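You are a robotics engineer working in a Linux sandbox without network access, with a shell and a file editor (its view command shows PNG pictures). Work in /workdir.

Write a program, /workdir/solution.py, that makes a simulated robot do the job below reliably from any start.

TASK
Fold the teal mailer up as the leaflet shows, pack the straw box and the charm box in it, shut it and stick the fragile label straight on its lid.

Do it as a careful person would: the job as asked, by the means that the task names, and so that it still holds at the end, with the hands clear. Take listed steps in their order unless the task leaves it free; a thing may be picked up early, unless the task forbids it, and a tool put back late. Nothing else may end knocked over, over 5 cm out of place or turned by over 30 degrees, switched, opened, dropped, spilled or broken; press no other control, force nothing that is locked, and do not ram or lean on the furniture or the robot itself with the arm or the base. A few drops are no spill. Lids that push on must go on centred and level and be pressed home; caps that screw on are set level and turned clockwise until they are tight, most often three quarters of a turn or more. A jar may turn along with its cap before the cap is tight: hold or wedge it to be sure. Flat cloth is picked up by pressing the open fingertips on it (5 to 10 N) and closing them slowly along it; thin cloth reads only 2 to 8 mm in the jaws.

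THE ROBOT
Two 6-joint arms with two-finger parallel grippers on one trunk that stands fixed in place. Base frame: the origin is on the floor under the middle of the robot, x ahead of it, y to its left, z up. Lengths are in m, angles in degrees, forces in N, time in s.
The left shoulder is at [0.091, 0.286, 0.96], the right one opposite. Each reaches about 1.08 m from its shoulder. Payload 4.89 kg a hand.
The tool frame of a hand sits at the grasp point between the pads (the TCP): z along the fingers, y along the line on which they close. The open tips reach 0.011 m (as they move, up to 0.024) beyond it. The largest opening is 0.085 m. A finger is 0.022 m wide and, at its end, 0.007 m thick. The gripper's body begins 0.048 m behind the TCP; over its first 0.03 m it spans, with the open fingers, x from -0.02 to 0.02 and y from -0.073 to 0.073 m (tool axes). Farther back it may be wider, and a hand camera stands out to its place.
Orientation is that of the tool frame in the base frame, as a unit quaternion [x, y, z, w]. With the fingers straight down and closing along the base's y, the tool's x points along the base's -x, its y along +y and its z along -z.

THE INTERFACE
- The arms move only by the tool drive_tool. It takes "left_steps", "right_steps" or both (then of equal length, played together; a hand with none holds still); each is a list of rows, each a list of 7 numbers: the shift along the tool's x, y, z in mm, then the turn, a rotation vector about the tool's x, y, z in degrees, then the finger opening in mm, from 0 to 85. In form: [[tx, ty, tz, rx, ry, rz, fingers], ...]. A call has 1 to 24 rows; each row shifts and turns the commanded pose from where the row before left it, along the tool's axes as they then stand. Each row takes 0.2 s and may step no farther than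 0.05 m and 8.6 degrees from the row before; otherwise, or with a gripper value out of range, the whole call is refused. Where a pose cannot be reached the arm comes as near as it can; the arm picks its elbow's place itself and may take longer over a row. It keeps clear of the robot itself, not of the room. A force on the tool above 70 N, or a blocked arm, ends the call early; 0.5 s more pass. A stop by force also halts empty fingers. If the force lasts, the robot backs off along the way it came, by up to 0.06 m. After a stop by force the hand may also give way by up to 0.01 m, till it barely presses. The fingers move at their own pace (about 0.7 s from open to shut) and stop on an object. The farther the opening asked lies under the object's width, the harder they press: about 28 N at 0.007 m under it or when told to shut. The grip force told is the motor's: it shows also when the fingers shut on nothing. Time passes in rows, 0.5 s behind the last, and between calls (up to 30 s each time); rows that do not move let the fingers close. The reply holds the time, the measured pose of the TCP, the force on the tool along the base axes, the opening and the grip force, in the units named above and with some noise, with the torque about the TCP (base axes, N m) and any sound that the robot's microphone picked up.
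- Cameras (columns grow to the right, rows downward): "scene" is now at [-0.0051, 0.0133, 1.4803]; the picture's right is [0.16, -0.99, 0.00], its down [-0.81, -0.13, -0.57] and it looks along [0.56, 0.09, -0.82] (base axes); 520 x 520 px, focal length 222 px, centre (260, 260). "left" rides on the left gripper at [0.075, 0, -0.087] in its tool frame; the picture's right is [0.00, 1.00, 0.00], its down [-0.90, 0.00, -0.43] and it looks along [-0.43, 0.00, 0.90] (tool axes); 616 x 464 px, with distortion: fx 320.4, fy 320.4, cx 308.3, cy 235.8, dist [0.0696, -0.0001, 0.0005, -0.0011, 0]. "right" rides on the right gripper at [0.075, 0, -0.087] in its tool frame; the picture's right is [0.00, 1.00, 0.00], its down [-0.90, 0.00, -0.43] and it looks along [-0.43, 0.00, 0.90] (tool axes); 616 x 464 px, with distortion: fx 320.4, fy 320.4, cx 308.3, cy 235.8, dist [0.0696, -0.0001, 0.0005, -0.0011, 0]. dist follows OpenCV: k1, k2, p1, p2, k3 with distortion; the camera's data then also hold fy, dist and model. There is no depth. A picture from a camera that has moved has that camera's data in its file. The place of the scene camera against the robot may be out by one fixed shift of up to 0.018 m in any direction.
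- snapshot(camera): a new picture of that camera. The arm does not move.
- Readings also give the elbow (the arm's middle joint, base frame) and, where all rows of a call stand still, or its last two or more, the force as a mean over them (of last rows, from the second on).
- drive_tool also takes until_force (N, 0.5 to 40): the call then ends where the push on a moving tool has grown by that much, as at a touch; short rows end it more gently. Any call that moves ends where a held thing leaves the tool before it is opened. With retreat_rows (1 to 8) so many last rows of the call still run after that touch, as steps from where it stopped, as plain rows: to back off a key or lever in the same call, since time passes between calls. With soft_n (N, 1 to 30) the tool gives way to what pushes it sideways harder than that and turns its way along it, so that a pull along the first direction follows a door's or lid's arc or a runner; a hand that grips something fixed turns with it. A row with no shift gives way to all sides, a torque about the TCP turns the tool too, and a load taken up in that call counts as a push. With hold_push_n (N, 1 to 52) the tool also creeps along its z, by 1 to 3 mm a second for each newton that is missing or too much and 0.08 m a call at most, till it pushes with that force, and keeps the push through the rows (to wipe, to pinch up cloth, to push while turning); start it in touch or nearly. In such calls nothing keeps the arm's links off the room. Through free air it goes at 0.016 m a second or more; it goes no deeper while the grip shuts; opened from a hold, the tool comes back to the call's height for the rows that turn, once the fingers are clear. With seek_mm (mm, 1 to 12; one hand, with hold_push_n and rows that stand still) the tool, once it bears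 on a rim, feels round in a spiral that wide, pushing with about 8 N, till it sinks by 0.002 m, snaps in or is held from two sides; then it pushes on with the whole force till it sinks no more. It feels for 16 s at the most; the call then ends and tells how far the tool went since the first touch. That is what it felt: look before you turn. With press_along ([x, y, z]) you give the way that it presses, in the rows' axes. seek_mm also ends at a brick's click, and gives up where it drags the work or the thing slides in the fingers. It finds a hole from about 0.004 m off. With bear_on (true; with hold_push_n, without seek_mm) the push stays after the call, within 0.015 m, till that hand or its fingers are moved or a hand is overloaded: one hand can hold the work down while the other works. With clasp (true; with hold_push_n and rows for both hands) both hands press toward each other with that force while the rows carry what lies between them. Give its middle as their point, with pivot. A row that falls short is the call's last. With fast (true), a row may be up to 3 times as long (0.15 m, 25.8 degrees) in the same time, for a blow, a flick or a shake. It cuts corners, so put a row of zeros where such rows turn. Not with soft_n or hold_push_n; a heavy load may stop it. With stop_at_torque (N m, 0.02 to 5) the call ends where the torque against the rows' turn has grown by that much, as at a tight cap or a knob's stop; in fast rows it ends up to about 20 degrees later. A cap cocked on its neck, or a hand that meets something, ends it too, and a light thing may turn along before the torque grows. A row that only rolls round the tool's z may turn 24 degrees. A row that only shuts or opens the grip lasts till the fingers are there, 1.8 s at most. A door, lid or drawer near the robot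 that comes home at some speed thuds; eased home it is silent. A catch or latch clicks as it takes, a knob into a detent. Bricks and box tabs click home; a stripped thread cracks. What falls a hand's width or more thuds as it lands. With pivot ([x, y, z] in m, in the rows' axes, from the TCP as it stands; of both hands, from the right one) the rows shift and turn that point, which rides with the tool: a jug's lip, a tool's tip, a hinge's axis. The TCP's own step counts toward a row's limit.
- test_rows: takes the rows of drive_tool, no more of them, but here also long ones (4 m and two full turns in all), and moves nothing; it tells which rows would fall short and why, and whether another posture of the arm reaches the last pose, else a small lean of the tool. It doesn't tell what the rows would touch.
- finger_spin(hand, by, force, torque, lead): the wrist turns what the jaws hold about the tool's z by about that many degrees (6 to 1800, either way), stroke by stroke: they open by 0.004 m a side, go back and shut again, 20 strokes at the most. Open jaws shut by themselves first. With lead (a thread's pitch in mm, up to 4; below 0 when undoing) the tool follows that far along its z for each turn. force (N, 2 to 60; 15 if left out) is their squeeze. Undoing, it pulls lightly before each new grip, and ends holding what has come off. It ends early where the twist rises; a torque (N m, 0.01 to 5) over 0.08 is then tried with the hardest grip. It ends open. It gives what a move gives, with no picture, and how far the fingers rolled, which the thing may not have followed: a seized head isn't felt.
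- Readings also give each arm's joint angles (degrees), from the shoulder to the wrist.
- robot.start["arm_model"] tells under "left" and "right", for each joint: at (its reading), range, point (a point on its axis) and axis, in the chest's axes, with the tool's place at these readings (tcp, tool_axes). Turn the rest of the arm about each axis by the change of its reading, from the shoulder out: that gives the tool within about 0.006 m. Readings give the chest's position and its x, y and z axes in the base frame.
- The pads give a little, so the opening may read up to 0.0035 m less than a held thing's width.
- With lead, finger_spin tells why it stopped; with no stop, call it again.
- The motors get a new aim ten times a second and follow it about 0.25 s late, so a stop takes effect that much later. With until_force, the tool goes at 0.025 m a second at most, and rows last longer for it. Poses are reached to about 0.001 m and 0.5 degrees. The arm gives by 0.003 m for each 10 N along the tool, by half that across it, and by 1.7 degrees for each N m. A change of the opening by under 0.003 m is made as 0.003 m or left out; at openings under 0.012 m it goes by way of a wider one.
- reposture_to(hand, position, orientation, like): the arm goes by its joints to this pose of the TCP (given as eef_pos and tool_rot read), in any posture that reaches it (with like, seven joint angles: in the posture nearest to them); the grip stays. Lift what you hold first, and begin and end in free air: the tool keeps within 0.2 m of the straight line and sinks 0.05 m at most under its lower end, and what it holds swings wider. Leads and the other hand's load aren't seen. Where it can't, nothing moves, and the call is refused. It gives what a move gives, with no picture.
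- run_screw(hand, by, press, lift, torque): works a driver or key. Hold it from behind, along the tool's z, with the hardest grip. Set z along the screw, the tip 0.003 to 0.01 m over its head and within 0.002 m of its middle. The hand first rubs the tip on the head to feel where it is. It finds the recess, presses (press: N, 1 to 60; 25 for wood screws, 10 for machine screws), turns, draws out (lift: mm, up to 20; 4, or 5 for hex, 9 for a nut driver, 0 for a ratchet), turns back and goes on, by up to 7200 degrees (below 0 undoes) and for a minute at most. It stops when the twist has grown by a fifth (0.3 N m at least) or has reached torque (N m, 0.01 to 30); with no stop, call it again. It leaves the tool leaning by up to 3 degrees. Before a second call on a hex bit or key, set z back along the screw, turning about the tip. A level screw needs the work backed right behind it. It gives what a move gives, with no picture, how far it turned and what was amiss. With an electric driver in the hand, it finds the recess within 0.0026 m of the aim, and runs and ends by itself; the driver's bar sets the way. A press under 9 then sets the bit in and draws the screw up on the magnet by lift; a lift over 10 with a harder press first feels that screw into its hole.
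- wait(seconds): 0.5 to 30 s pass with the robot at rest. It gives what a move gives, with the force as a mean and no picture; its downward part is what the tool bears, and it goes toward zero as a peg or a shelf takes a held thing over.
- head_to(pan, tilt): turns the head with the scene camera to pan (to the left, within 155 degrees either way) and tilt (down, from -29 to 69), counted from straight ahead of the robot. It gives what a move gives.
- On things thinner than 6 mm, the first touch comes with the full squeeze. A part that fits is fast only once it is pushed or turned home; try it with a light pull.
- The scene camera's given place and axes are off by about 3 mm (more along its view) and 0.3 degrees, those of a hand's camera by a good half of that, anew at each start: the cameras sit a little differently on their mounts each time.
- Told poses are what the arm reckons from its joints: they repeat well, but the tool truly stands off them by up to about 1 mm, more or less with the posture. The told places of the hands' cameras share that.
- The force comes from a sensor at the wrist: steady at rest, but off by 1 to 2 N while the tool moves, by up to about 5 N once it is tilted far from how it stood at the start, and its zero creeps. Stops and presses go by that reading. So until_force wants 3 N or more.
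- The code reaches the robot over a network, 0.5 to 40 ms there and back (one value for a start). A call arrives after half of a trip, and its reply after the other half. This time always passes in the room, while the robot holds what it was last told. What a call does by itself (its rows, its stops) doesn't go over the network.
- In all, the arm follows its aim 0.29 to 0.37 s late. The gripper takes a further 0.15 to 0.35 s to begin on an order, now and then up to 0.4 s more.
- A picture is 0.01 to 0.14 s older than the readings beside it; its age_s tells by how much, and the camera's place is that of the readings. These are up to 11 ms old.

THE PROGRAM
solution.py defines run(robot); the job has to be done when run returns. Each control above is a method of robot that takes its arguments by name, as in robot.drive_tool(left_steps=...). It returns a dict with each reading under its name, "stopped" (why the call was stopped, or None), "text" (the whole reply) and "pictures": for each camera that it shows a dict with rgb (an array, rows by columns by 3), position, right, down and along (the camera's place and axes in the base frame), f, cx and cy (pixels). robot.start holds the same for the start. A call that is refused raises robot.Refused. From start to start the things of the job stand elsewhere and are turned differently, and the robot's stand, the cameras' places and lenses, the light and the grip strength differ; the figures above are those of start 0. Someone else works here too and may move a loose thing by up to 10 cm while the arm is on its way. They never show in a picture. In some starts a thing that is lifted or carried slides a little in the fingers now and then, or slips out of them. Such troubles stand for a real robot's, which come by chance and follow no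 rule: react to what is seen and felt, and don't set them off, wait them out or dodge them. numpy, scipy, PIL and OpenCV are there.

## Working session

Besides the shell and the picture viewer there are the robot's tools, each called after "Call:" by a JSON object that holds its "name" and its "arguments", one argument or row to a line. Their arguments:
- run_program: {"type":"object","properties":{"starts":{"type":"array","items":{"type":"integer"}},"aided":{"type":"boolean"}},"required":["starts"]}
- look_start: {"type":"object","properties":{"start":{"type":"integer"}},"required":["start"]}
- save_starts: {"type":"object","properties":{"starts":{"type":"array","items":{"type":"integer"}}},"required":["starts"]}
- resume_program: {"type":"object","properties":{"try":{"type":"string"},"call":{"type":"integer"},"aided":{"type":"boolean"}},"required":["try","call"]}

Start 0 reads:
clock: 0.0
left_eef_pos: [0.6354, 0.4164, 1.0722]
left_tool_rot: [0.0, 1.0, 0.0, 0.0]
left_ft_force: [0.0, 0.0, 0.0]
left_moment: [0.0, 0.0, 0.0]
left_gripper_width: 0.0851
left_gripper_force: 0.1
left_joint angles: [-13.1, 9.9, 0.0, 89.6, 99.5, 90.0, -13.2]
left_elbow: [0.1319, 0.4301, 1.379]
right_eef_pos: [0.544, -0.1349, 1.0531]
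right_tool_rot: [0.0, 1.0, 0.0, 0.001]
right_ft_force: [0.0, 0.0, 0.0]
right_moment: [0.0, 0.0, 0.0]
right_gripper_width: 0.0851
right_gripper_force: 0.0
right_joint angles: [16.7, 8.5, 0.0, 94.1, 102.6, 90.0, 16.7]
right_elbow: [0.1182, -0.3949, 1.38]
chest position: [-0.0002, 0.0, 0.9601]
chest axes: [[1.0, 0.0, 0.0], [0.0, 1.0, 0.0], [0.0, 0.0, 1.0]]
head pan, tilt: [9.4, 55.3]
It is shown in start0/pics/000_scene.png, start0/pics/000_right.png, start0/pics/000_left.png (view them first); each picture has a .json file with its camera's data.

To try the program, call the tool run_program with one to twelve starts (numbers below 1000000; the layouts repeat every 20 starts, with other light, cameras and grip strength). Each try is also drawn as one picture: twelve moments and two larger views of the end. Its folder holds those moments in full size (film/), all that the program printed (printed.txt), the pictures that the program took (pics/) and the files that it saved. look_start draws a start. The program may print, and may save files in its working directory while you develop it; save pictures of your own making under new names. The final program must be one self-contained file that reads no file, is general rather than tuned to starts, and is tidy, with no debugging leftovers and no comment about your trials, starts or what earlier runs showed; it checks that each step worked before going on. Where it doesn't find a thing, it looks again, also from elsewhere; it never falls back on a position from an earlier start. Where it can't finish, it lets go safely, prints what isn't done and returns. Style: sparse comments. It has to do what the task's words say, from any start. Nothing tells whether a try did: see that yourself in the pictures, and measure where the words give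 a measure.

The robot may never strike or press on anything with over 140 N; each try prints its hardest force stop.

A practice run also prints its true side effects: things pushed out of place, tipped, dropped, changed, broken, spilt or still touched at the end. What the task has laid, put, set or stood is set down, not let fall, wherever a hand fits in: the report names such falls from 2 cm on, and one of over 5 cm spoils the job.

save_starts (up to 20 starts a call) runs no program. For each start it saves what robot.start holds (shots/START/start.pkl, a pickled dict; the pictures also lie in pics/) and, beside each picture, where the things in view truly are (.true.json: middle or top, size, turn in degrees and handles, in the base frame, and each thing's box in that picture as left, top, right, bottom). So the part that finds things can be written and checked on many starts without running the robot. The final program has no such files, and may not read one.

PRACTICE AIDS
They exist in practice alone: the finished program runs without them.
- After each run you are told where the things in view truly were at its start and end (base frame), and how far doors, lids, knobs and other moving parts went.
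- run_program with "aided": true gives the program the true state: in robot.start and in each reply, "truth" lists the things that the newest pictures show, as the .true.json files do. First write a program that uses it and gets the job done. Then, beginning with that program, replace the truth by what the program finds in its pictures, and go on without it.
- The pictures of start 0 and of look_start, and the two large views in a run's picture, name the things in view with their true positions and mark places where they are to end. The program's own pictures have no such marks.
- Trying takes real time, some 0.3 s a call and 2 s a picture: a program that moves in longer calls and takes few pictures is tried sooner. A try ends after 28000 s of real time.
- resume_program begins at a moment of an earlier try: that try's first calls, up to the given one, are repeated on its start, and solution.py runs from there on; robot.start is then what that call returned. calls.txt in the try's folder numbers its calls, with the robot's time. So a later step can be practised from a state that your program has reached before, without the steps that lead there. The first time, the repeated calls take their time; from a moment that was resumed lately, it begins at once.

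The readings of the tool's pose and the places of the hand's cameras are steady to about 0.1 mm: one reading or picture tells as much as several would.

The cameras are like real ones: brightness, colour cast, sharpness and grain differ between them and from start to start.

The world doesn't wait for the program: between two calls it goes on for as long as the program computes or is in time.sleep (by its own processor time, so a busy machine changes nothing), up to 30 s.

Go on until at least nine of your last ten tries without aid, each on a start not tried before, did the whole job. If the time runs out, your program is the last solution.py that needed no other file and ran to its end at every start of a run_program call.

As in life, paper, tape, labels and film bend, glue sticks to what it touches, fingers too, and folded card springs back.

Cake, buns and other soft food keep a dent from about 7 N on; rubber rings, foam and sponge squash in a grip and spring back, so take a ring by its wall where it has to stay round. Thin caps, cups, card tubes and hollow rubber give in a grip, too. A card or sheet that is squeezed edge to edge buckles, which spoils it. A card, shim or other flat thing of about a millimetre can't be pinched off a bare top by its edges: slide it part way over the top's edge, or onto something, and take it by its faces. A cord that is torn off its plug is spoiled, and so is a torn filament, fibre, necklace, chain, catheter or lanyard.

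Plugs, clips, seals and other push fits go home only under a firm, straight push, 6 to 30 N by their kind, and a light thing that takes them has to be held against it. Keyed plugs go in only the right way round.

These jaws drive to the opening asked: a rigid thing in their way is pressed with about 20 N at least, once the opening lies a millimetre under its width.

```bash
cd /workdir; ls -laR . | head -60; cat start0/pics/*.json; nproc; free -g; python3 -V
```

```text
.:
total 16
drwxr-xr-x  4 agent agent 4096 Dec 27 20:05 .
drwxr-xr-x 22 root  root  4096 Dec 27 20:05 ..
drwxr-xr-x  2 agent agent 4096 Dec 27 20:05 pics
drwxr-xr-x  3 agent agent 4096 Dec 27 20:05 start0

./pics:
total 8
drwxr-xr-x 2 agent agent 4096 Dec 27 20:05 .
drwxr-xr-x 4 agent agent 4096 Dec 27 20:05 ..

./start0:
total 12
drwxr-xr-x 3 agent agent 4096 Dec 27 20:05 .
drwxr-xr-x 4 agent agent 4096 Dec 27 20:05 ..
drwxr-xr-x 2 agent agent 4096 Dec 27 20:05 pics

./start0/pics:
total 1004
drwxr-xr-x 2 agent agent   4096 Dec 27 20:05 .
drwxr-xr-x 3 agent agent   4096 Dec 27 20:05 ..
-rw-r--r-- 1 agent agent    276 Jan  1  1970 000_left.json
-rw-r--r-- 1 agent agent 345060 Jan  1  1970 000_left.png
-rw-r--r-- 1 agent agent    274 Jan  1  1970 000_right.json
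-rw-r--r-- 1 agent agent 307719 Jan  1  1970 000_right.png
-rw-r--r-- 1 agent agent    197 Jan  1  1970 000_scene.json
-rw-r--r-- 1 agent agent 345932 Jan  1  1970 000_scene.png
{"position": [0.5602, 0.4179, 1.1592], "right": [0.0006, 1.0, -0.0007], "down": [0.9024, -0.0003, 0.4309], "along": [0.4309, -0.0008, -0.9024], "f": 320.4, "cx": 308.3, "cy": 235.8, "fy": 320.4, "dist": [0.0696, -0.0001, 0.0005, -0.0011, 0], "model": "radial", "age_s": 0.044}{"position": [0.4684, -0.1343, 1.1406], "right": [0.0001, 1.0, -0.0004], "down": [0.902, 0.0001, 0.4319], "along": [0.4319, -0.0004, -0.902], "f": 320.4, "cx": 308.3, "cy": 235.8, "fy": 320.4, "dist": [0.0696, -0.0001, 0.0005, -0.0011, 0], "model": "radial", "age_s": 0.043}{"position": [-0.0051, 0.0133, 1.4803], "right": [0.163, -0.9866, 0.0], "down": [-0.8116, -0.1341, -0.5686], "along": [0.561, 0.0927, -0.8226], "f": 222.2, "cx": 260.0, "cy": 260.0, "age_s": 0.042}2
               total        used        free      shared  buff/cache   available
Mem:               3           0           3           0           0           3
Swap:              0           0           0
Python 3.13.15
```

View /workdir/start0/pics/000_scene.png

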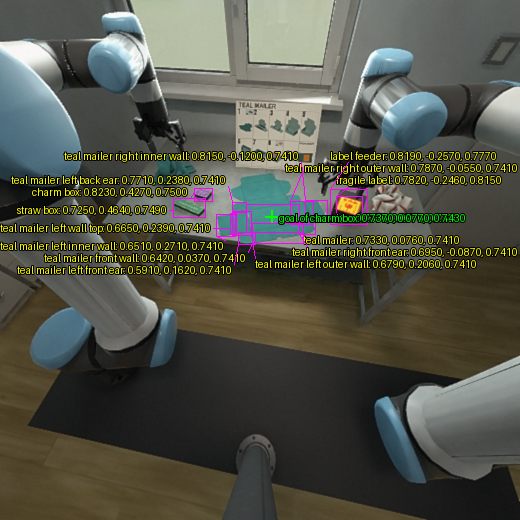

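View /workdir/start0/pics/000_right.png

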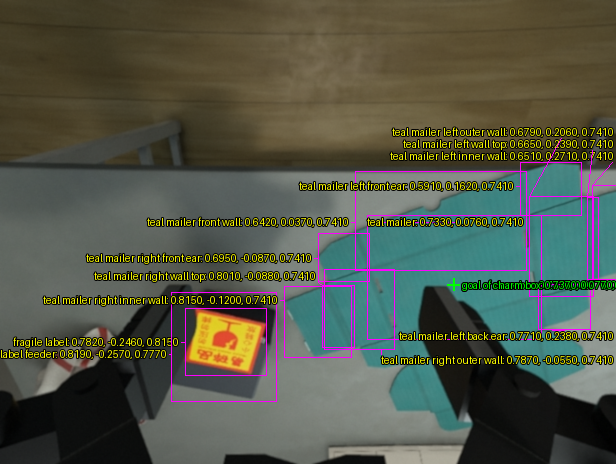

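View /workdir/start0/pics/000_left.png

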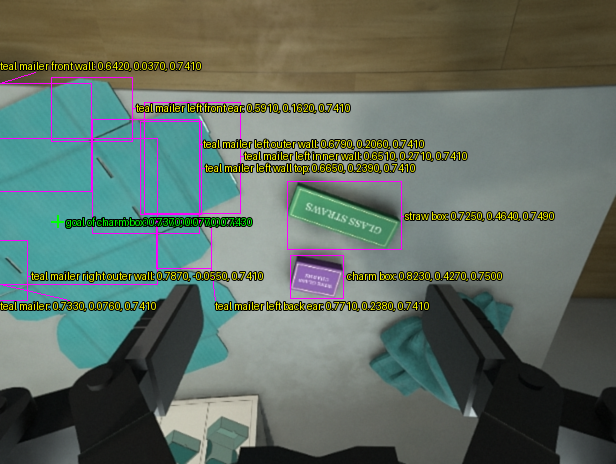

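Call:
{"name": "save_starts", "arguments": {
  "starts": [0,1,2,3,4,5,6,7,8,9,10,11,12,13,14,15,16,17,18,19]
}}

```text
shots/0: start.pkl, pics/000_scene.true.json, pics/000_right.true.json, pics/000_left.true.json
shots/1: start.pkl, pics/000_scene.true.json, pics/000_right.true.json, pics/000_left.true.json
shots/2: start.pkl, pics/000_scene.true.json, pics/000_right.true.json, pics/000_left.true.json
shots/3: start.pkl, pics/000_scene.true.json, pics/000_right.true.json, pics/000_left.true.json
shots/4: start.pkl, pics/000_scene.true.json, pics/000_right.true.json, pics/000_left.true.json
shots/5: start.pkl, pics/000_scene.true.json, pics/000_right.true.json, pics/000_left.true.json
shots/6: start.pkl, pics/000_scene.true.json, pics/000_right.true.json, pics/000_left.true.json
shots/7: start.pkl, pics/000_scene.true.json, pics/000_right.true.json, pics/000_left.true.json
shots/8: start.pkl, pics/000_scene.true.json, pics/000_right.true.json, pics/000_left.true.json
shots/9: start.pkl, pics/000_scene.true.json, pics/000_right.true.json, pics/000_left.true.json
shots/10: start.pkl, pics/000_scene.true.json, pics/000_right.true.json, pics/000_left.true.json
shots/11: start.pkl, pics/000_scene.true.json, pics/000_right.true.json, pics/000_left.true.json
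shots/12: start.pkl, pics/000_scene.true.json, pics/000_right.true.json, pics/000_left.true.json
shots/13: start.pkl, pics/000_scene.true.json, pics/000_right.true.json, pics/000_left.true.json
shots/14: start.pkl, pics/000_scene.true.json, pics/000_right.true.json, pics/000_left.true.json
shots/15: start.pkl, pics/000_scene.true.json, pics/000_right.true.json, pics/000_left.true.json
shots/16: start.pkl, pics/000_scene.true.json, pics/000_right.true.json, pics/000_left.true.json
shots/17: start.pkl, pics/000_scene.true.json, pics/000_right.true.json, pics/000_left.true.json
shots/18: start.pkl, pics/000_scene.true.json, pics/000_right.true.json, pics/000_left.true.json
shots/19: start.pkl, pics/000_scene.true.json, pics/000_right.true.json, pics/000_left.true.json
```

```bash
cd /workdir; ls -R shots/0; cat shots/0/pics/000_scene.true.json; echo; cat shots/0/pics/000_left.true.json; echo; python3 -c "
import pickle
d=pickle.load(open('shots/0/start.pkl','rb'))
for k,v in d.items():
    if k=='pictures':
        for c,p in v.items(): print(c,{a:(b if a!='rgb' else b.shape) for a,b in p.items()})
    else: print(k,v)
"; pip list 2>/dev/null
```

```text
shots/0:
pics
start.pkl

shots/0/pics:
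000_left.json
000_left.png
000_left.true.json
000_right.json
000_right.png
000_right.true.json
000_scene.json
000_scene.png
000_scene.true.json
{"time_s": 0.0, "things": [{"name": "teal mailer", "centre": [0.733, 0.076, 0.741], "size": [0.216, 0.133, 0.003], "yaw": -67.0, "tilt": 0, "foot_top_z": [0.74, 0.743], "box": [246, 204, 299, 232]}, {"name": "straw box", "centre": [0.725, 0.464, 0.749], "size": [0.15, 0.045, 0.018], "yaw": -110.0, "tilt": 0, "foot_top_z": [0.74, 0.758], "box": [173, 198, 205, 217]}, {"name": "teal mailer inside", "top": [0.737, 0.077, 0.743], "size": [0.172, 0.106], "yaw": -67.0}, {"name": "charm box", "centre": [0.823, 0.427, 0.75], "size": [0.07, 0.05, 0.02], "yaw": -103.0, "tilt": 0, "foot_top_z": [0.74, 0.76], "box": [194, 188, 212, 201]}, {"name": "fragile label", "centre": [0.782, -0.246, 0.815], "size": [0.09, 0.09, 0.0], "yaw": -106.0, "tilt": 0, "foot_top_z": [0.814, 0.816], "box": [336, 196, 362, 215]}, {"name": "teal mailer right front ear", "centre": [0.695, -0.087, 0.741], "handles": [[0.708, -0.108, 0.741]], "moves": "turns", "axis": [-0.92, -0.39, 0.0], "pivot": [0.681, -0.06, 0.741], "now": -0.0, "shut_open": [90.0, 0.0], "box": [299, 222, 315, 234]}, {"name": "teal mailer left inner wall", "centre": [0.651, 0.271, 0.741], "handles": [[0.642, 0.294, 0.741]], "moves": "turns", "axis": [0.92, 0.39, 0.0], "pivot": [0.664, 0.242, 0.741], "now": 0.0, "shut_open": [90.0, 0.0], "box": [216, 214, 235, 236]}, {"name": "teal mailer front wall", "centre": [0.642, 0.037, 0.741], "moves": "turns", "axis": [-0.39, 0.92, 0.0], "pivot": [0.672, 0.05, 0.741], "now": 0.0, "shut_open": [90.0, 0.0], "box": [252, 223, 303, 243]}, {"name": "teal mailer left wall top", "centre": [0.665, 0.239, 0.741], "moves": "turns", "axis": [0.92, 0.39, 0.0], "pivot":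 [0.666, 0.235, 0.741], "now": 0.0, "shut_open": [90.0, 0.0], "box": [230, 213, 236, 234]}, {"name": "teal mailer left outer wall", "centre": [0.679, 0.206, 0.741], "moves": "turns", "axis": [0.92, 0.39, 0.0], "pivot": [0.691, 0.175, 0.741], "now": 0.0, "shut_open": [90.0, 0.0], "box": [232, 211, 251, 235]}, {"name": "teal mailer left back ear", "centre": [0.771, 0.238, 0.741], "handles": [[0.758, 0.259, 0.741]], "moves": "turns", "axis": [0.92, 0.39, 0.0], "pivot": [0.785, 0.211, 0.741], "now": 0.0, "shut_open": [90.0, 0.0], "box": [232, 202, 246, 212]}, {"name": "teal mailer right outer wall", "centre": [0.787, -0.055, 0.741], "moves": "turns", "axis": [-0.92, -0.39, 0.0], "pivot": [0.775, -0.024, 0.741], "now": 0.0, "shut_open": [90.0, 0.0], "box": [290, 201, 313, 224]}, {"name": "teal mailer right wall top", "centre": [0.801, -0.088, 0.741], "moves": "turns", "axis": [-0.92, -0.39, 0.0], "pivot": [0.8, -0.084, 0.741], "now": 0.0, "shut_open": [90.0, 0.0]}, {"name": "label feeder", "centre": [0.819, -0.257, 0.777], "size": [0.12, 0.118, 0.075], "yaw": -106.0, "tilt": 0, "foot_top_z": [0.74, 0.815], "box": [330, 189, 367, 224]}, {"name": "teal mailer right inner wall", "centre": [0.815, -0.12, 0.741], "handles": [[0.824, -0.143, 0.741]], "moves": "turns", "axis": [-0.92, -0.39, 0.0], "pivot": [0.802, -0.091, 0.741], "now": 0.0, "shut_open": [90.0, 0.0], "box": [305, 200, 327, 221]}, {"name": "teal mailer left front ear", "centre": [0.591, 0.162, 0.741], "handles": [[0.585, 0.187, 0.741]], "moves": "turns", "axis": [0.92, 0.39, 0.0], "pivot": [0.601, 0.134, 0.741], "now": -0.0, "shut_open": [90.0, 0.0], "box": [238, 232, 255, 244]}]}
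{"time_s": 0.0, "things": [{"name": "teal mailer", "centre": [0.733, 0.076, 0.741], "size": [0.216, 0.133, 0.003], "yaw": -67.0, "tilt": 0, "foot_top_z": [0.74, 0.743], "box": [-19, 138, 157, 284]}, {"name": "straw box", "centre": [0.725, 0.464, 0.749], "size": [0.15, 0.045, 0.018], "yaw": -110.0, "tilt": 0, "foot_top_z": [0.74, 0.758], "box": [287, 181, 401, 249]}, {"name": "teal mailer inside", "top": [0.737, 0.077, 0.743], "size": [0.172, 0.106], "yaw": -67.0}, {"name": "charm box", "centre": [0.823, 0.427, 0.75], "size": [0.07, 0.05, 0.02], "yaw": -103.0, "tilt": 0, "foot_top_z": [0.74, 0.76], "box": [290, 255, 343, 298]}, {"name": "fragile label", "centre": [0.782, -0.246, 0.815], "size": [0.09, 0.09, 0.0], "yaw": -106.0, "tilt": 0, "foot_top_z": [0.814, 0.816]}, {"name": "teal mailer right front ear", "centre": [0.695, -0.087, 0.741], "handles": [[0.708, -0.108, 0.741]], "moves": "turns", "axis": [-0.92, -0.39, 0.0], "pivot": [0.681, -0.06, 0.741], "now": -0.0, "shut_open": [90.0, 0.0]}, {"name": "teal mailer left inner wall", "centre": [0.651, 0.271, 0.741], "handles": [[0.642, 0.294, 0.741]], "moves": "turns", "axis": [0.92, 0.39, 0.0], "pivot": [0.664, 0.242, 0.741], "now": 0.0, "shut_open": [90.0, 0.0], "box": [144, 102, 240, 213]}, {"name": "teal mailer front wall", "centre": [0.642, 0.037, 0.741], "moves": "turns", "axis": [-0.39, 0.92, 0.0], "pivot": [0.672, 0.05, 0.741], "now": 0.0, "shut_open": [90.0, 0.0], "box": [-21, 83, 91, 191]}, {"name": "teal mailer left wall top", "centre": [0.665, 0.239, 0.741], "moves": "turns", "axis": [0.92, 0.39, 0.0], "pivot": [0.666, 0.235, 0.741], "now": 0.0, "shut_open": [90.0, 0.0], "box": [140, 121, 201, 214]}, {"name": "teal mailer left outer wall", "centre": [0.679, 0.206, 0.741], "moves": "turns", "axis": [0.92, 0.39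, 0.0], "pivot": [0.691, 0.175, 0.741], "now": 0.0, "shut_open": [90.0, 0.0], "box": [92, 119, 199, 233]}, {"name": "teal mailer left back ear", "centre": [0.771, 0.238, 0.741], "handles": [[0.758, 0.259, 0.741]], "moves": "turns", "axis": [0.92, 0.39, 0.0], "pivot": [0.785, 0.211, 0.741], "now": 0.0, "shut_open": [90.0, 0.0], "box": [156, 220, 211, 268]}, {"name": "teal mailer right outer wall", "centre": [0.787, -0.055, 0.741], "moves": "turns", "axis": [-0.92, -0.39, 0.0], "pivot": [0.775, -0.024, 0.741], "now": 0.0, "shut_open": [90.0, 0.0], "box": [-18, 240, 27, 300]}, {"name": "teal mailer right wall top", "centre": [0.801, -0.088, 0.741], "moves": "turns", "axis": [-0.92, -0.39, 0.0], "pivot": [0.8, -0.084, 0.741], "now": 0.0, "shut_open": [90.0, 0.0]}, {"name": "label feeder", "centre": [0.819, -0.257, 0.777], "size": [0.12, 0.118, 0.075], "yaw": -106.0, "tilt": 0, "foot_top_z": [0.74, 0.815]}, {"name": "teal mailer right inner wall", "centre": [0.815, -0.12, 0.741], "handles": [[0.824, -0.143, 0.741]], "moves": "turns", "axis": [-0.92, -0.39, 0.0], "pivot": [0.802, -0.091, 0.741], "now": 0.0, "shut_open": [90.0, 0.0]}, {"name": "teal mailer left front ear", "centre": [0.591, 0.162, 0.741], "handles": [[0.585, 0.187, 0.741]], "moves": "turns", "axis": [0.92, 0.39, 0.0], "pivot": [0.601, 0.134, 0.741], "now": -0.0, "shut_open": [90.0, 0.0], "box": [51, 77, 132, 141]}]}
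stopped None
text clock: 0.0
left_eef_pos: [0.6354, 0.4164, 1.0722]
left_tool_rot: [0.0, 1.0, 0.0, 0.0]
left_ft_force: [0.0, 0.0, 0.0]
left_moment: [0.0, 0.0, 0.0]
left_gripper_width: 0.0851
left_gripper_force: 0.1
left_joint angles: [-13.1, 9.9, 0.0, 89.6, 99.5, 90.0, -13.2]
left_elbow: [0.1319, 0.4301, 1.379]
right_eef_pos: [0.544, -0.1349, 1.0531]
right_tool_rot: [0.0, 1.0, 0.0, 0.001]
right_ft_force: [0.0, 0.0, 0.0]
right_moment: [0.0, 0.0, 0.0]
right_gripper_width: 0.0851
right_gripper_force: 0.0
right_joint angles: [16.7, 8.5, 0.0, 94.1, 102.6, 90.0, 16.7]
right_elbow: [0.1182, -0.3949, 1.38]
chest position: [-0.0002, 0.0, 0.9601]
chest axes: [[1.0, 0.0, 0.0], [0.0, 1.0, 0.0], [0.0, 0.0, 1.0]]
head pan, tilt: [9.4, 55.3]
clock 0.0
left_eef_pos [0.6354, 0.4164, 1.0722]
left_tool_rot [0.0, 1.0, 0.0, 0.0]
left_ft_force [0.0, 0.0, 0.0]
left_moment [0.0, 0.0, 0.0]
left_gripper_width 0.0851
left_gripper_force 0.1
left_joint angles [-13.1, 9.9, 0.0, 89.6, 99.5, 90.0, -13.2]
left_elbow [0.1319, 0.4301, 1.379]
right_eef_pos [0.544, -0.1349, 1.0531]
right_tool_rot [0.0, 1.0, 0.0, 0.001]
right_ft_force [0.0, 0.0, 0.0]
right_moment [0.0, 0.0, 0.0]
right_gripper_width 0.0851
right_gripper_force 0.0
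right_joint angles [16.7, 8.5, 0.0, 94.1, 102.6, 90.0, 16.7]
right_elbow [0.1182, -0.3949, 1.38]
chest position [-0.0002, 0.0, 0.9601]
chest axes [[1.0, 0.0, 0.0], [0.0, 1.0, 0.0], [0.0, 0.0, 1.0]]
head pan, tilt [9.4, 55.3]
scene {'position': array([-0.0051,  0.0133,  1.4803]), 'right': array([ 0.163 , -0.9866,  0.    ]), 'down': array([-0.8116, -0.1341, -0.5686]), 'along': array([ 0.561 ,  0.0927, -0.8226]), 'f': 222.2, 'cx': 260.0, 'cy': 260.0, 'age_s': 0.042, 'rgb': (520, 520, 3)}
right {'position': array([ 0.4684, -0.1343,  1.1406]), 'right': array([ 1.e-04,  1.e+00, -4.e-04]), 'down': array([9.020e-01, 1.000e-04, 4.319e-01]), 'along': array([ 4.319e-01, -4.000e-04, -9.020e-01]), 'f': 320.4, 'cx': 308.3, 'cy': 235.8, 'fy': 320.4, 'dist': array([ 0.0696, -0.0001,  0.0005, -0.0011,  0.    ]), 'model': 'radial', 'age_s': 0.043, 'rgb': (464, 616, 3)}
left {'position': array([0.5602, 0.4179, 1.1592]), 'right': array([ 6.e-04,  1.e+00, -7.e-04]), 'down': array([ 9.024e-01, -3.000e-04,  4.309e-01]), 'along': array([ 4.309e-01, -8.000e-04, -9.024e-01]), 'f': 320.4, 'cx': 308.3, 'cy': 235.8, 'fy': 320.4, 'dist': array([ 0.0696, -0.0001,  0.0005, -0.0011,  0.    ]), 'model': 'radial', 'age_s': 0.044, 'rgb': (464, 616, 3)}
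arm_model {'left': {'at': [-13.14, 9.86, 0.0, 89.6, 99.46, 89.98, -13.16], 'range': [[-170.0, 170.0], [-95.0, 112.0], [0.0, 0.0], [2.0, 164.0], [-66.0, 273.0], [-170.0, 170.0], [-175.0, 175.0]], 'point': [[0.06, 0.42, 0.0], [0.0914, 0.2856, 0.0], [0.0914, 0.2856, 0.0], [0.1324, 0.4297, 0.4187], [0.509, 0.5176, 0.3543], [0.5379, 0.3939, 0.3543], [0.6353, 0.4166, 0.2544]], 'axis': [[0.0, 0.0, -1.0], [-0.2273, 0.9738, 0.0], [0.0, 0.0, 0.0], [-0.2273, 0.9738, 0.0], [0.2273, -0.9738, 0.0], [0.9738, 0.2273, 0.0002], [-0.0003, 0.0004, 1.0]], 'slides': [False, False, False, False, False, False, False], 'tcp': [0.6353, 0.4165, 0.1123], 'tool_axes': [[-1.0, 0.0005, -0.0003], [0.0005, 1.0, -0.0004], [0.0003, -0.0004, -1.0]]}, 'right': {'at': [16.71, 8.49, 0.0, 94.05, 102.6, 90.02, 16.72], 'range': [[-170.0, 170.0], [-95.0, 112.0], [0.0, 0.0], [2.0, 164.0], [-66.0, 273.0], [-170.0, 170.0], [-175.0, 175.0]], 'point': [[0.06, -0.42, 0.0], [0.0203, -0.2878, 0.0], [0.0203, -0.2878, 0.0], [0.1181, -0.3952, 0.4203], [0.4846, -0.2852, 0.3352], [0.4481, -0.1636, 0.3352], [0.5439, -0.1348, 0.2352]], 'axis': [[0.0, 0.0, 1.0], [-0.2876, 0.9578, 0.0], [0.0, 0.0, 0.0], [-0.2876, 0.9578, 0.0], [0.2876, -0.9578, 0.0], [-0.9578, -0.2876, -0.0009], [0.001, -0.0002, -1.0]], 'slides': [False, False, False, False, False, False, False], 'tcp': [0.5441, -0.1348, 0.0932], 'tool_axes': [[-1.0, 0.0002, -0.001], [0.0002, 1.0, -0.0002], [0.001, -0.0002, -1.0]]}}
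```

```bash
cd /workdir; mkdir -p tools view; cat > tools/sum.py <<'E'
import json,glob
for s in range(20):
    T={}
    for c in ['scene','left','right']:
        for t in json.load(open(f'shots/{s}/pics/000_{c}.true.json'))['things']: T[t['name']]=t
    print('==',s)
    for n,t in T.items():
        if 'size' in t: print('  ',n,t.get('centre',t.get('top')),t['size'],t['yaw'])
    print('   ',[n.replace('teal mailer ','') for n,t in T.items() if 'size' not in t])
E
python3 tools/sum.py
python3 - <<'E'
from PIL import Image
ims=[Image.open(f'shots/{s}/pics/000_scene.png').crop((110,60,450,320)) for s in range(20)]
W=Image.new('RGB',(340*5,260*4))
for i,m in enumerate(ims): W.paste(m,((i%5)*340,(i//5)*260))
W.save('view/all.png')
E
```

```text
== 0
   teal mailer [0.733, 0.076, 0.741] [0.216, 0.133, 0.003] -67.0
   straw box [0.725, 0.464, 0.749] [0.15, 0.045, 0.018] -110.0
   teal mailer inside [0.737, 0.077, 0.743] [0.172, 0.106] -67.0
   charm box [0.823, 0.427, 0.75] [0.07, 0.05, 0.02] -103.0
   fragile label [0.782, -0.246, 0.815] [0.09, 0.09, 0.0] -106.0
   label feeder [0.819, -0.257, 0.777] [0.12, 0.118, 0.075] -106.0
    ['right front ear', 'left inner wall', 'front wall', 'left wall top', 'left outer wall', 'left back ear', 'right outer wall', 'right wall top', 'right inner wall', 'left front ear']
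== 1
   teal mailer [0.563, 0.028, 0.741] [0.216, 0.133, 0.003] -76.0
   straw box [0.581, 0.426, 0.749] [0.15, 0.045, 0.018] -95.0
   teal mailer inside [0.566, 0.029, 0.743] [0.172, 0.106] -76.0
   charm box [0.663, 0.394, 0.75] [0.07, 0.05, 0.02] -95.0
   fragile label [0.637, -0.301, 0.815] [0.09, 0.09, 0.0] -88.0
   label feeder [0.674, -0.3, 0.777] [0.12, 0.118, 0.075] -88.0
    ['right front ear', 'right outer wall', 'right wall top', 'right inner wall', 'right back ear', 'front wall', 'left inner wall', 'left wall top', 'back wall', 'left outer wall']
== 2
   teal mailer [0.711, 0.032, 0.741] [0.216, 0.133, 0.003] -53.0
   straw box [0.717, 0.426, 0.749] [0.15, 0.045, 0.018] -75.0
   teal mailer inside [0.714, 0.035, 0.743] [0.172, 0.106] -53.0
   charm box [0.816, 0.376, 0.75] [0.07, 0.05, 0.02] -94.0
   fragile label [0.786, -0.31, 0.815] [0.09, 0.09, 0.0] -91.0
   label feeder [0.824, -0.311, 0.777] [0.12, 0.118, 0.075] -91.0
    ['right front ear', 'left inner wall', 'right outer wall', 'front wall', 'right wall top', 'right inner wall', 'left wall top', 'left back ear', 'left outer wall', 'left lid wing']
== 3
   teal mailer [0.591, 0.001, 0.741] [0.216, 0.133, 0.003] -119.0
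   straw box [0.566, 0.287, 0.749] [0.15, 0.045, 0.018] -103.0
   teal mailer inside [0.594, -0.001, 0.743] [0.172, 0.106] -119.0
   charm box [0.653, 0.298, 0.75] [0.07, 0.05, 0.02] -100.0
   fragile label [0.638, -0.398, 0.815] [0.09, 0.09, 0.0] -97.0
    ['right outer wall', 'right wall top', 'right inner wall', 'right back ear', 'right front ear', 'back wall', 'right lid wing', 'front wall', 'left inner wall', 'left front ear', 'left wall top']
== 4
   teal mailer [0.634, 0.023, 0.741] [0.216, 0.133, 0.003] -63.0
   straw box [0.635, 0.314, 0.749] [0.15, 0.045, 0.018] -94.0
   teal mailer inside [0.637, 0.025, 0.743] [0.172, 0.106] -63.0
   charm box [0.715, 0.318, 0.75] [0.07, 0.05, 0.02] -95.0
   fragile label [0.678, -0.409, 0.815] [0.09, 0.09, 0.0] -104.0
    ['right front ear', 'left inner wall', 'left wall top', 'front wall', 'left outer wall', 'left back ear', 'right outer wall', 'right wall top', 'right inner wall', 'left front ear', 'left lid wing']
== 5
   teal mailer [0.706, 0.031, 0.741] [0.216, 0.133, 0.003] -64.0
   straw box [0.68, 0.402, 0.749] [0.15, 0.045, 0.018] -81.0
   teal mailer inside [0.71, 0.033, 0.743] [0.172, 0.106] -64.0
   charm box [0.793, 0.376, 0.75] [0.07, 0.05, 0.02] -118.0
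   fragile label [0.747, -0.333, 0.815] [0.09, 0.09, 0.0] -86.0
   label feeder [0.785, -0.33, 0.777] [0.12, 0.118, 0.075] -86.0
    ['front wall', 'right front ear', 'left inner wall', 'left front ear', 'right outer wall', 'left wall top', 'right wall top', 'right inner wall', 'left outer wall', 'left back ear']
== 6
   teal mailer [0.547, -0.01, 0.741] [0.216, 0.133, 0.003] -60.0
   straw box [0.523, 0.354, 0.749] [0.15, 0.045, 0.018] -92.0
   teal mailer inside [0.55, -0.008, 0.743] [0.172, 0.106] -60.0
   charm box [0.628, 0.352, 0.75] [0.07, 0.05, 0.02] -81.0
   fragile label [0.578, -0.358, 0.815] [0.09, 0.09, 0.0] -76.0
   label feeder [0.615, -0.349, 0.777] [0.12, 0.118, 0.075] -76.0
    ['right inner wall', 'right wall top', 'right outer wall', 'right back ear', 'left inner wall', 'right front ear', 'left back ear', 'left wall top', 'left outer wall', 'left lid wing']
== 7
   teal mailer [0.768, -0.139, 0.741] [0.216, 0.133, 0.003] -23.0
   straw box [0.66, 0.31, 0.749] [0.15, 0.045, 0.018] -90.0
   teal mailer inside [0.77, -0.135, 0.743] [0.172, 0.106] -23.0
   charm box [0.77, 0.29, 0.75] [0.07, 0.05, 0.02] -90.0
   fragile label [0.722, -0.41, 0.815] [0.09, 0.09, 0.0] -90.0
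   label feeder [0.76, -0.41, 0.777] [0.12, 0.118, 0.075] -90.0
    ['teal t-shirt', 'left lid wing', 'left front ear', 'front wall', 'tuck flap', 'left outer wall', 'lid', 'left back ear', 'left wall top', 'left inner wall']
== 8
   teal mailer [0.696, -0.021, 0.741] [0.216, 0.133, 0.003] -52.0
   straw box [0.665, 0.379, 0.749] [0.15, 0.045, 0.018] -69.0
   teal mailer inside [0.699, -0.018, 0.743] [0.172, 0.106] -52.0
   charm box [0.787, 0.348, 0.75] [0.07, 0.05, 0.02] -104.0
   fragile label [0.724, -0.361, 0.815] [0.09, 0.09, 0.0] -66.0
   label feeder [0.759, -0.346, 0.777] [0.12, 0.118, 0.075] -66.0
    ['front wall', 'right front ear', 'left front ear', 'right outer wall', 'right wall top', 'left outer wall', 'right inner wall', 'teal t-shirt', 'left lid wing', 'back wall']
== 9
   teal mailer [0.671, 0.025, 0.741] [0.216, 0.133, 0.003] -83.0
   straw box [0.688, 0.37, 0.749] [0.15, 0.045, 0.018] -77.0
   teal mailer inside [0.675, 0.026, 0.743] [0.172, 0.106] -83.0
   charm box [0.789, 0.32, 0.75] [0.07, 0.05, 0.02] -86.0
   fragile label [0.742, -0.39, 0.815] [0.09, 0.09, 0.0] -83.0
   label feeder [0.78, -0.386, 0.777] [0.12, 0.118, 0.075] -83.0
    ['right inner wall', 'right wall top', 'right front ear', 'left inner wall', 'right outer wall', 'left wall top', 'left front ear', 'left outer wall', 'right back ear', 'left back ear']
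== 10
   teal mailer [0.615, 0.034, 0.741] [0.216, 0.133, 0.003] -86.0
   straw box [0.575, 0.396, 0.749] [0.15, 0.045, 0.018] -69.0
   teal mailer inside [0.619, 0.034, 0.743] [0.172, 0.106] -86.0
   charm box [0.681, 0.387, 0.75] [0.07, 0.05, 0.02] -96.0
   fragile label [0.612, -0.296, 0.815] [0.09, 0.09, 0.0] -103.0
   label feeder [0.649, -0.305, 0.777] [0.12, 0.118, 0.075] -103.0
    ['right front ear', 'right wall top', 'right outer wall', 'right inner wall', 'front wall', 'right back ear', 'left front ear', 'left inner wall', 'left wall top', 'left outer wall']
== 11
   teal mailer [0.559, -0.088, 0.741] [0.216, 0.133, 0.003] -92.0
   straw box [0.583, 0.241, 0.749] [0.15, 0.045, 0.018] -104.0
   teal mailer inside [0.563, -0.089, 0.743] [0.172, 0.106] -92.0
   charm box [0.674, 0.22, 0.75] [0.07, 0.05, 0.02] -96.0
   fragile label [0.596, -0.451, 0.815] [0.09, 0.09, 0.0] -75.0
   label feeder [0.632, -0.441, 0.777] [0.12, 0.118, 0.075] -75.0
    ['right inner wall', 'right wall top', 'right back ear', 'right outer wall', 'left inner wall', 'left wall top', 'left outer wall', 'right lid wing', 'left front ear', 'right front ear']
== 12
   teal mailer [0.573, -0.019, 0.741] [0.216, 0.133, 0.003] -99.0
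   straw box [0.635, 0.299, 0.749] [0.15, 0.045, 0.018] -102.0
   teal mailer inside [0.577, -0.019, 0.743] [0.172, 0.106] -99.0
   charm box [0.74, 0.297, 0.75] [0.07, 0.05, 0.02] -88.0
   fragile label [0.673, -0.436, 0.815] [0.09, 0.09, 0.0] -77.0
    ['right outer wall', 'right wall top', 'right inner wall', 'right front ear', 'right back ear', 'left inner wall', 'left wall top', 'front wall', 'back wall', 'left outer wall', 'left front ear']
== 13
   teal mailer [0.644, -0.022, 0.741] [0.216, 0.133, 0.003] -159.0
   straw box [0.623, 0.331, 0.749] [0.15, 0.045, 0.018] -102.0
   teal mailer inside [0.646, -0.026, 0.743] [0.172, 0.106] -159.0
   charm box [0.733, 0.28, 0.75] [0.07, 0.05, 0.02] -75.0
   fragile label [0.693, -0.417, 0.815] [0.09, 0.09, 0.0] -81.0
   label feeder [0.73, -0.411, 0.777] [0.12, 0.118, 0.075] -81.0
    ['right back ear', 'right lid wing', 'back wall', 'right outer wall', 'right wall top', 'lid', 'right inner wall', 'tuck flap', 'right front ear', 'front wall']
== 14
   teal mailer [0.705, -0.138, 0.741] [0.216, 0.133, 0.003] -112.0
   straw box [0.66, 0.268, 0.749] [0.15, 0.045, 0.018] -96.0
   teal mailer inside [0.709, -0.14, 0.743] [0.172, 0.106] -112.0
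   charm box [0.789, 0.211, 0.75] [0.07, 0.05, 0.02] -66.0
   fragile label [0.695, -0.46, 0.815] [0.09, 0.09, 0.0] -101.0
   label feeder [0.732, -0.468, 0.777] [0.12, 0.118, 0.075] -101.0
    ['left front ear', 'right inner wall', 'right wall top', 'right outer wall', 'right front ear', 'right back ear', 'front wall', 'left inner wall', 'left wall top', 'left outer wall']
== 15
   teal mailer [0.664, -0.01, 0.741] [0.216, 0.133, 0.003] -97.0
   straw box [0.663, 0.371, 0.749] [0.15, 0.045, 0.018] -106.0
   teal mailer inside [0.668, -0.01, 0.743] [0.172, 0.106] -97.0
   charm box [0.761, 0.339, 0.75] [0.07, 0.05, 0.02] -115.0
   fragile label [0.707, -0.349, 0.815] [0.09, 0.09, 0.0] -88.0
   label feeder [0.745, -0.348, 0.777] [0.12, 0.118, 0.075] -88.0
    ['left inner wall', 'left front ear', 'left wall top', 'right inner wall', 'left outer wall', 'right wall top', 'right outer wall', 'right front ear', 'right back ear', 'left back ear']
== 16
   teal mailer [0.697, -0.058, 0.741] [0.216, 0.133, 0.003] -110.0
   straw box [0.688, 0.284, 0.749] [0.15, 0.045, 0.018] -93.0
   teal mailer inside [0.7, -0.059, 0.743] [0.172, 0.106] -110.0
   charm box [0.76, 0.261, 0.75] [0.07, 0.05, 0.02] -96.0
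   fragile label [0.714, -0.431, 0.815] [0.09, 0.09, 0.0] -93.0
    ['left front ear', 'left inner wall', 'left wall top', 'right front ear', 'left outer wall', 'right wall top', 'right inner wall', 'right outer wall', 'front wall', 'teal t-shirt', 'right back ear']
== 17
   teal mailer [0.769, -0.003, 0.741] [0.216, 0.133, 0.003] -23.0
   straw box [0.727, 0.433, 0.749] [0.15, 0.045, 0.018] -87.0
   teal mailer inside [0.771, 0.0, 0.743] [0.172, 0.106] -23.0
   charm box [0.849, 0.391, 0.75] [0.07, 0.05, 0.02] -115.0
   fragile label [0.756, -0.328, 0.815] [0.09, 0.09, 0.0] -83.0
   label feeder [0.793, -0.324, 0.777] [0.12, 0.118, 0.075] -83.0
    ['left lid wing', 'left front ear', 'left back ear', 'left inner wall', 'front wall', 'left wall top', 'left outer wall', 'lid', 'right front ear', 'tuck flap']
== 18
   teal mailer [0.67, -0.127, 0.741] [0.216, 0.133, 0.003] -109.0
   straw box [0.665, 0.253, 0.749] [0.15, 0.045, 0.018] -73.0
   teal mailer inside [0.673, -0.128, 0.743] [0.172, 0.106] -109.0
   charm box [0.771, 0.263, 0.75] [0.07, 0.05, 0.02] -84.0
   fragile label [0.726, -0.495, 0.815] [0.09, 0.09, 0.0] -64.0
   label feeder [0.76, -0.478, 0.777] [0.12, 0.118, 0.075] -64.0
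    ['right inner wall', 'right wall top', 'right back ear', 'right outer wall', 'left inner wall', 'right lid wing', 'left wall top', 'left front ear', 'right front ear', 'teal t-shirt']
== 19
   teal mailer [0.719, -0.037, 0.741] [0.216, 0.133, 0.003] -127.0
   straw box [0.637, 0.347, 0.749] [0.15, 0.045, 0.018] -74.0
   teal mailer inside [0.723, -0.039, 0.743] [0.172, 0.106] -127.0
   charm box [0.744, 0.37, 0.75] [0.07, 0.05, 0.02] -95.0
   fragile label [0.692, -0.36, 0.815] [0.09, 0.09, 0.0] -106.0
   label feeder [0.728, -0.37, 0.777] [0.12, 0.118, 0.075] -106.0
    ['left front ear', 'right wall top', 'right outer wall', 'right inner wall', 'right back ear', 'left inner wall', 'right front ear', 'left wall top', 'left outer wall', 'teal t-shirt']
```

View /workdir/view/all.png

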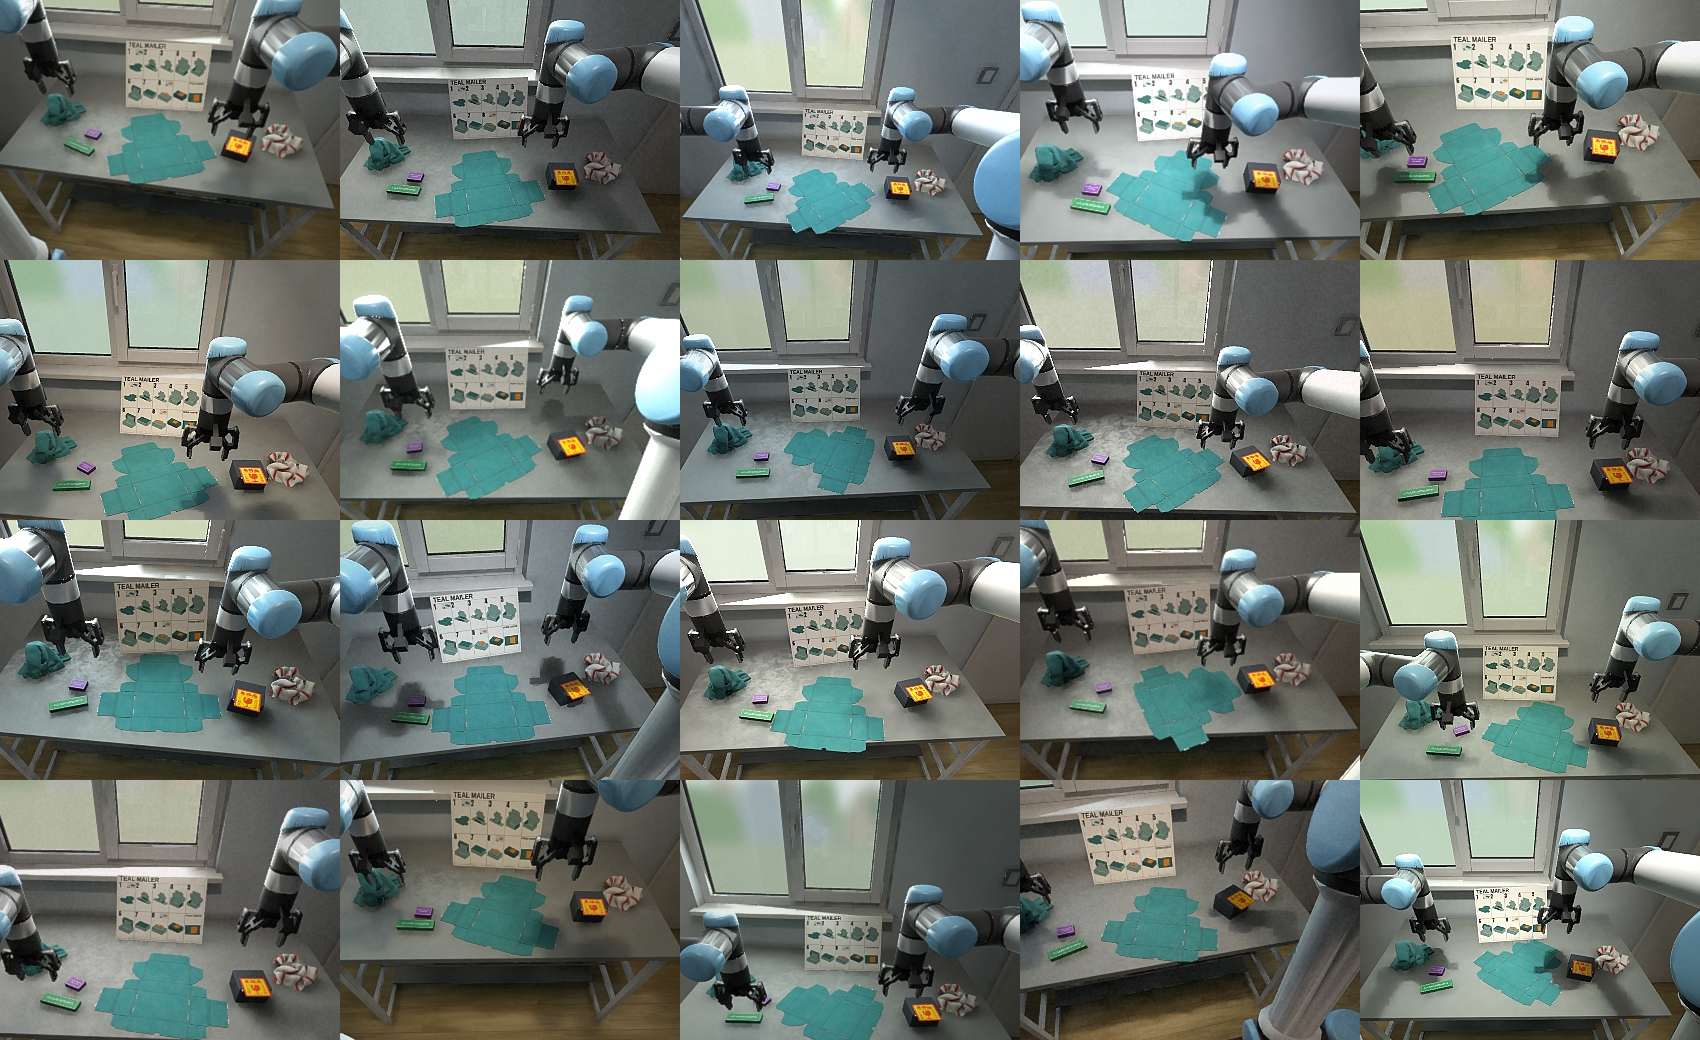

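```bash
cd /workdir; cat > tools/geo.py <<'E'
import numpy as np, json, cv2
def cam(path):
    c=json.load(open(path))
    for k in ['position','right','down','along']: c[k]=np.array(c[k])
    return c
def ray(c,u,v):
    K=np.array([[c['f'],0,c['cx']],[0,c.get('fy',c['f']),c['cy']],[0,0,1]])
    p=cv2.undistortPoints(np.array([[[u,v]]],float),K,np.array(c.get('dist',[0]*5),float))[0,0]
    return p[0]*c['right']+p[1]*c['down']+c['along']
def hit(c,u,v,z):
    d=ray(c,u,v); return c['position']+d*(z-c['position'][2])/d[2]
def proj(c,P):
    P=np.atleast_2d(P)-c['position']
    Q=np.stack([P@c['right'],P@c['down'],P@c['along']],1)
    K=np.array([[c['f'],0,c['cx']],[0,c.get('fy',c['f']),c['cy']],[0,0,1]])
    return cv2.projectPoints(Q,np.zeros(3),np.zeros(3),K,np.array(c.get('dist',[0]*5),float))[0][:,0]
E
python3 - <<'E'
import sys; sys.path.insert(0,'tools')
from geo import *
from PIL import Image
Image.open('shots/0/pics/000_scene.png').crop((130,80,430,280)).resize((1500,1000),Image.BICUBIC).save('view/a.png')
c=cam('shots/0/pics/000_scene.json')
for p in [(237,167),(318,172),(130,200),(445,265)]: print(hit(c,*p,0.74))
E
```

```text
[1.11407572 0.33107743 0.74      ]
[ 1.14110672 -0.12514034  0.74      ]
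[0.75260121 0.79461331 0.74      ]
[ 0.59611903 -0.63514818  0.74      ]
```

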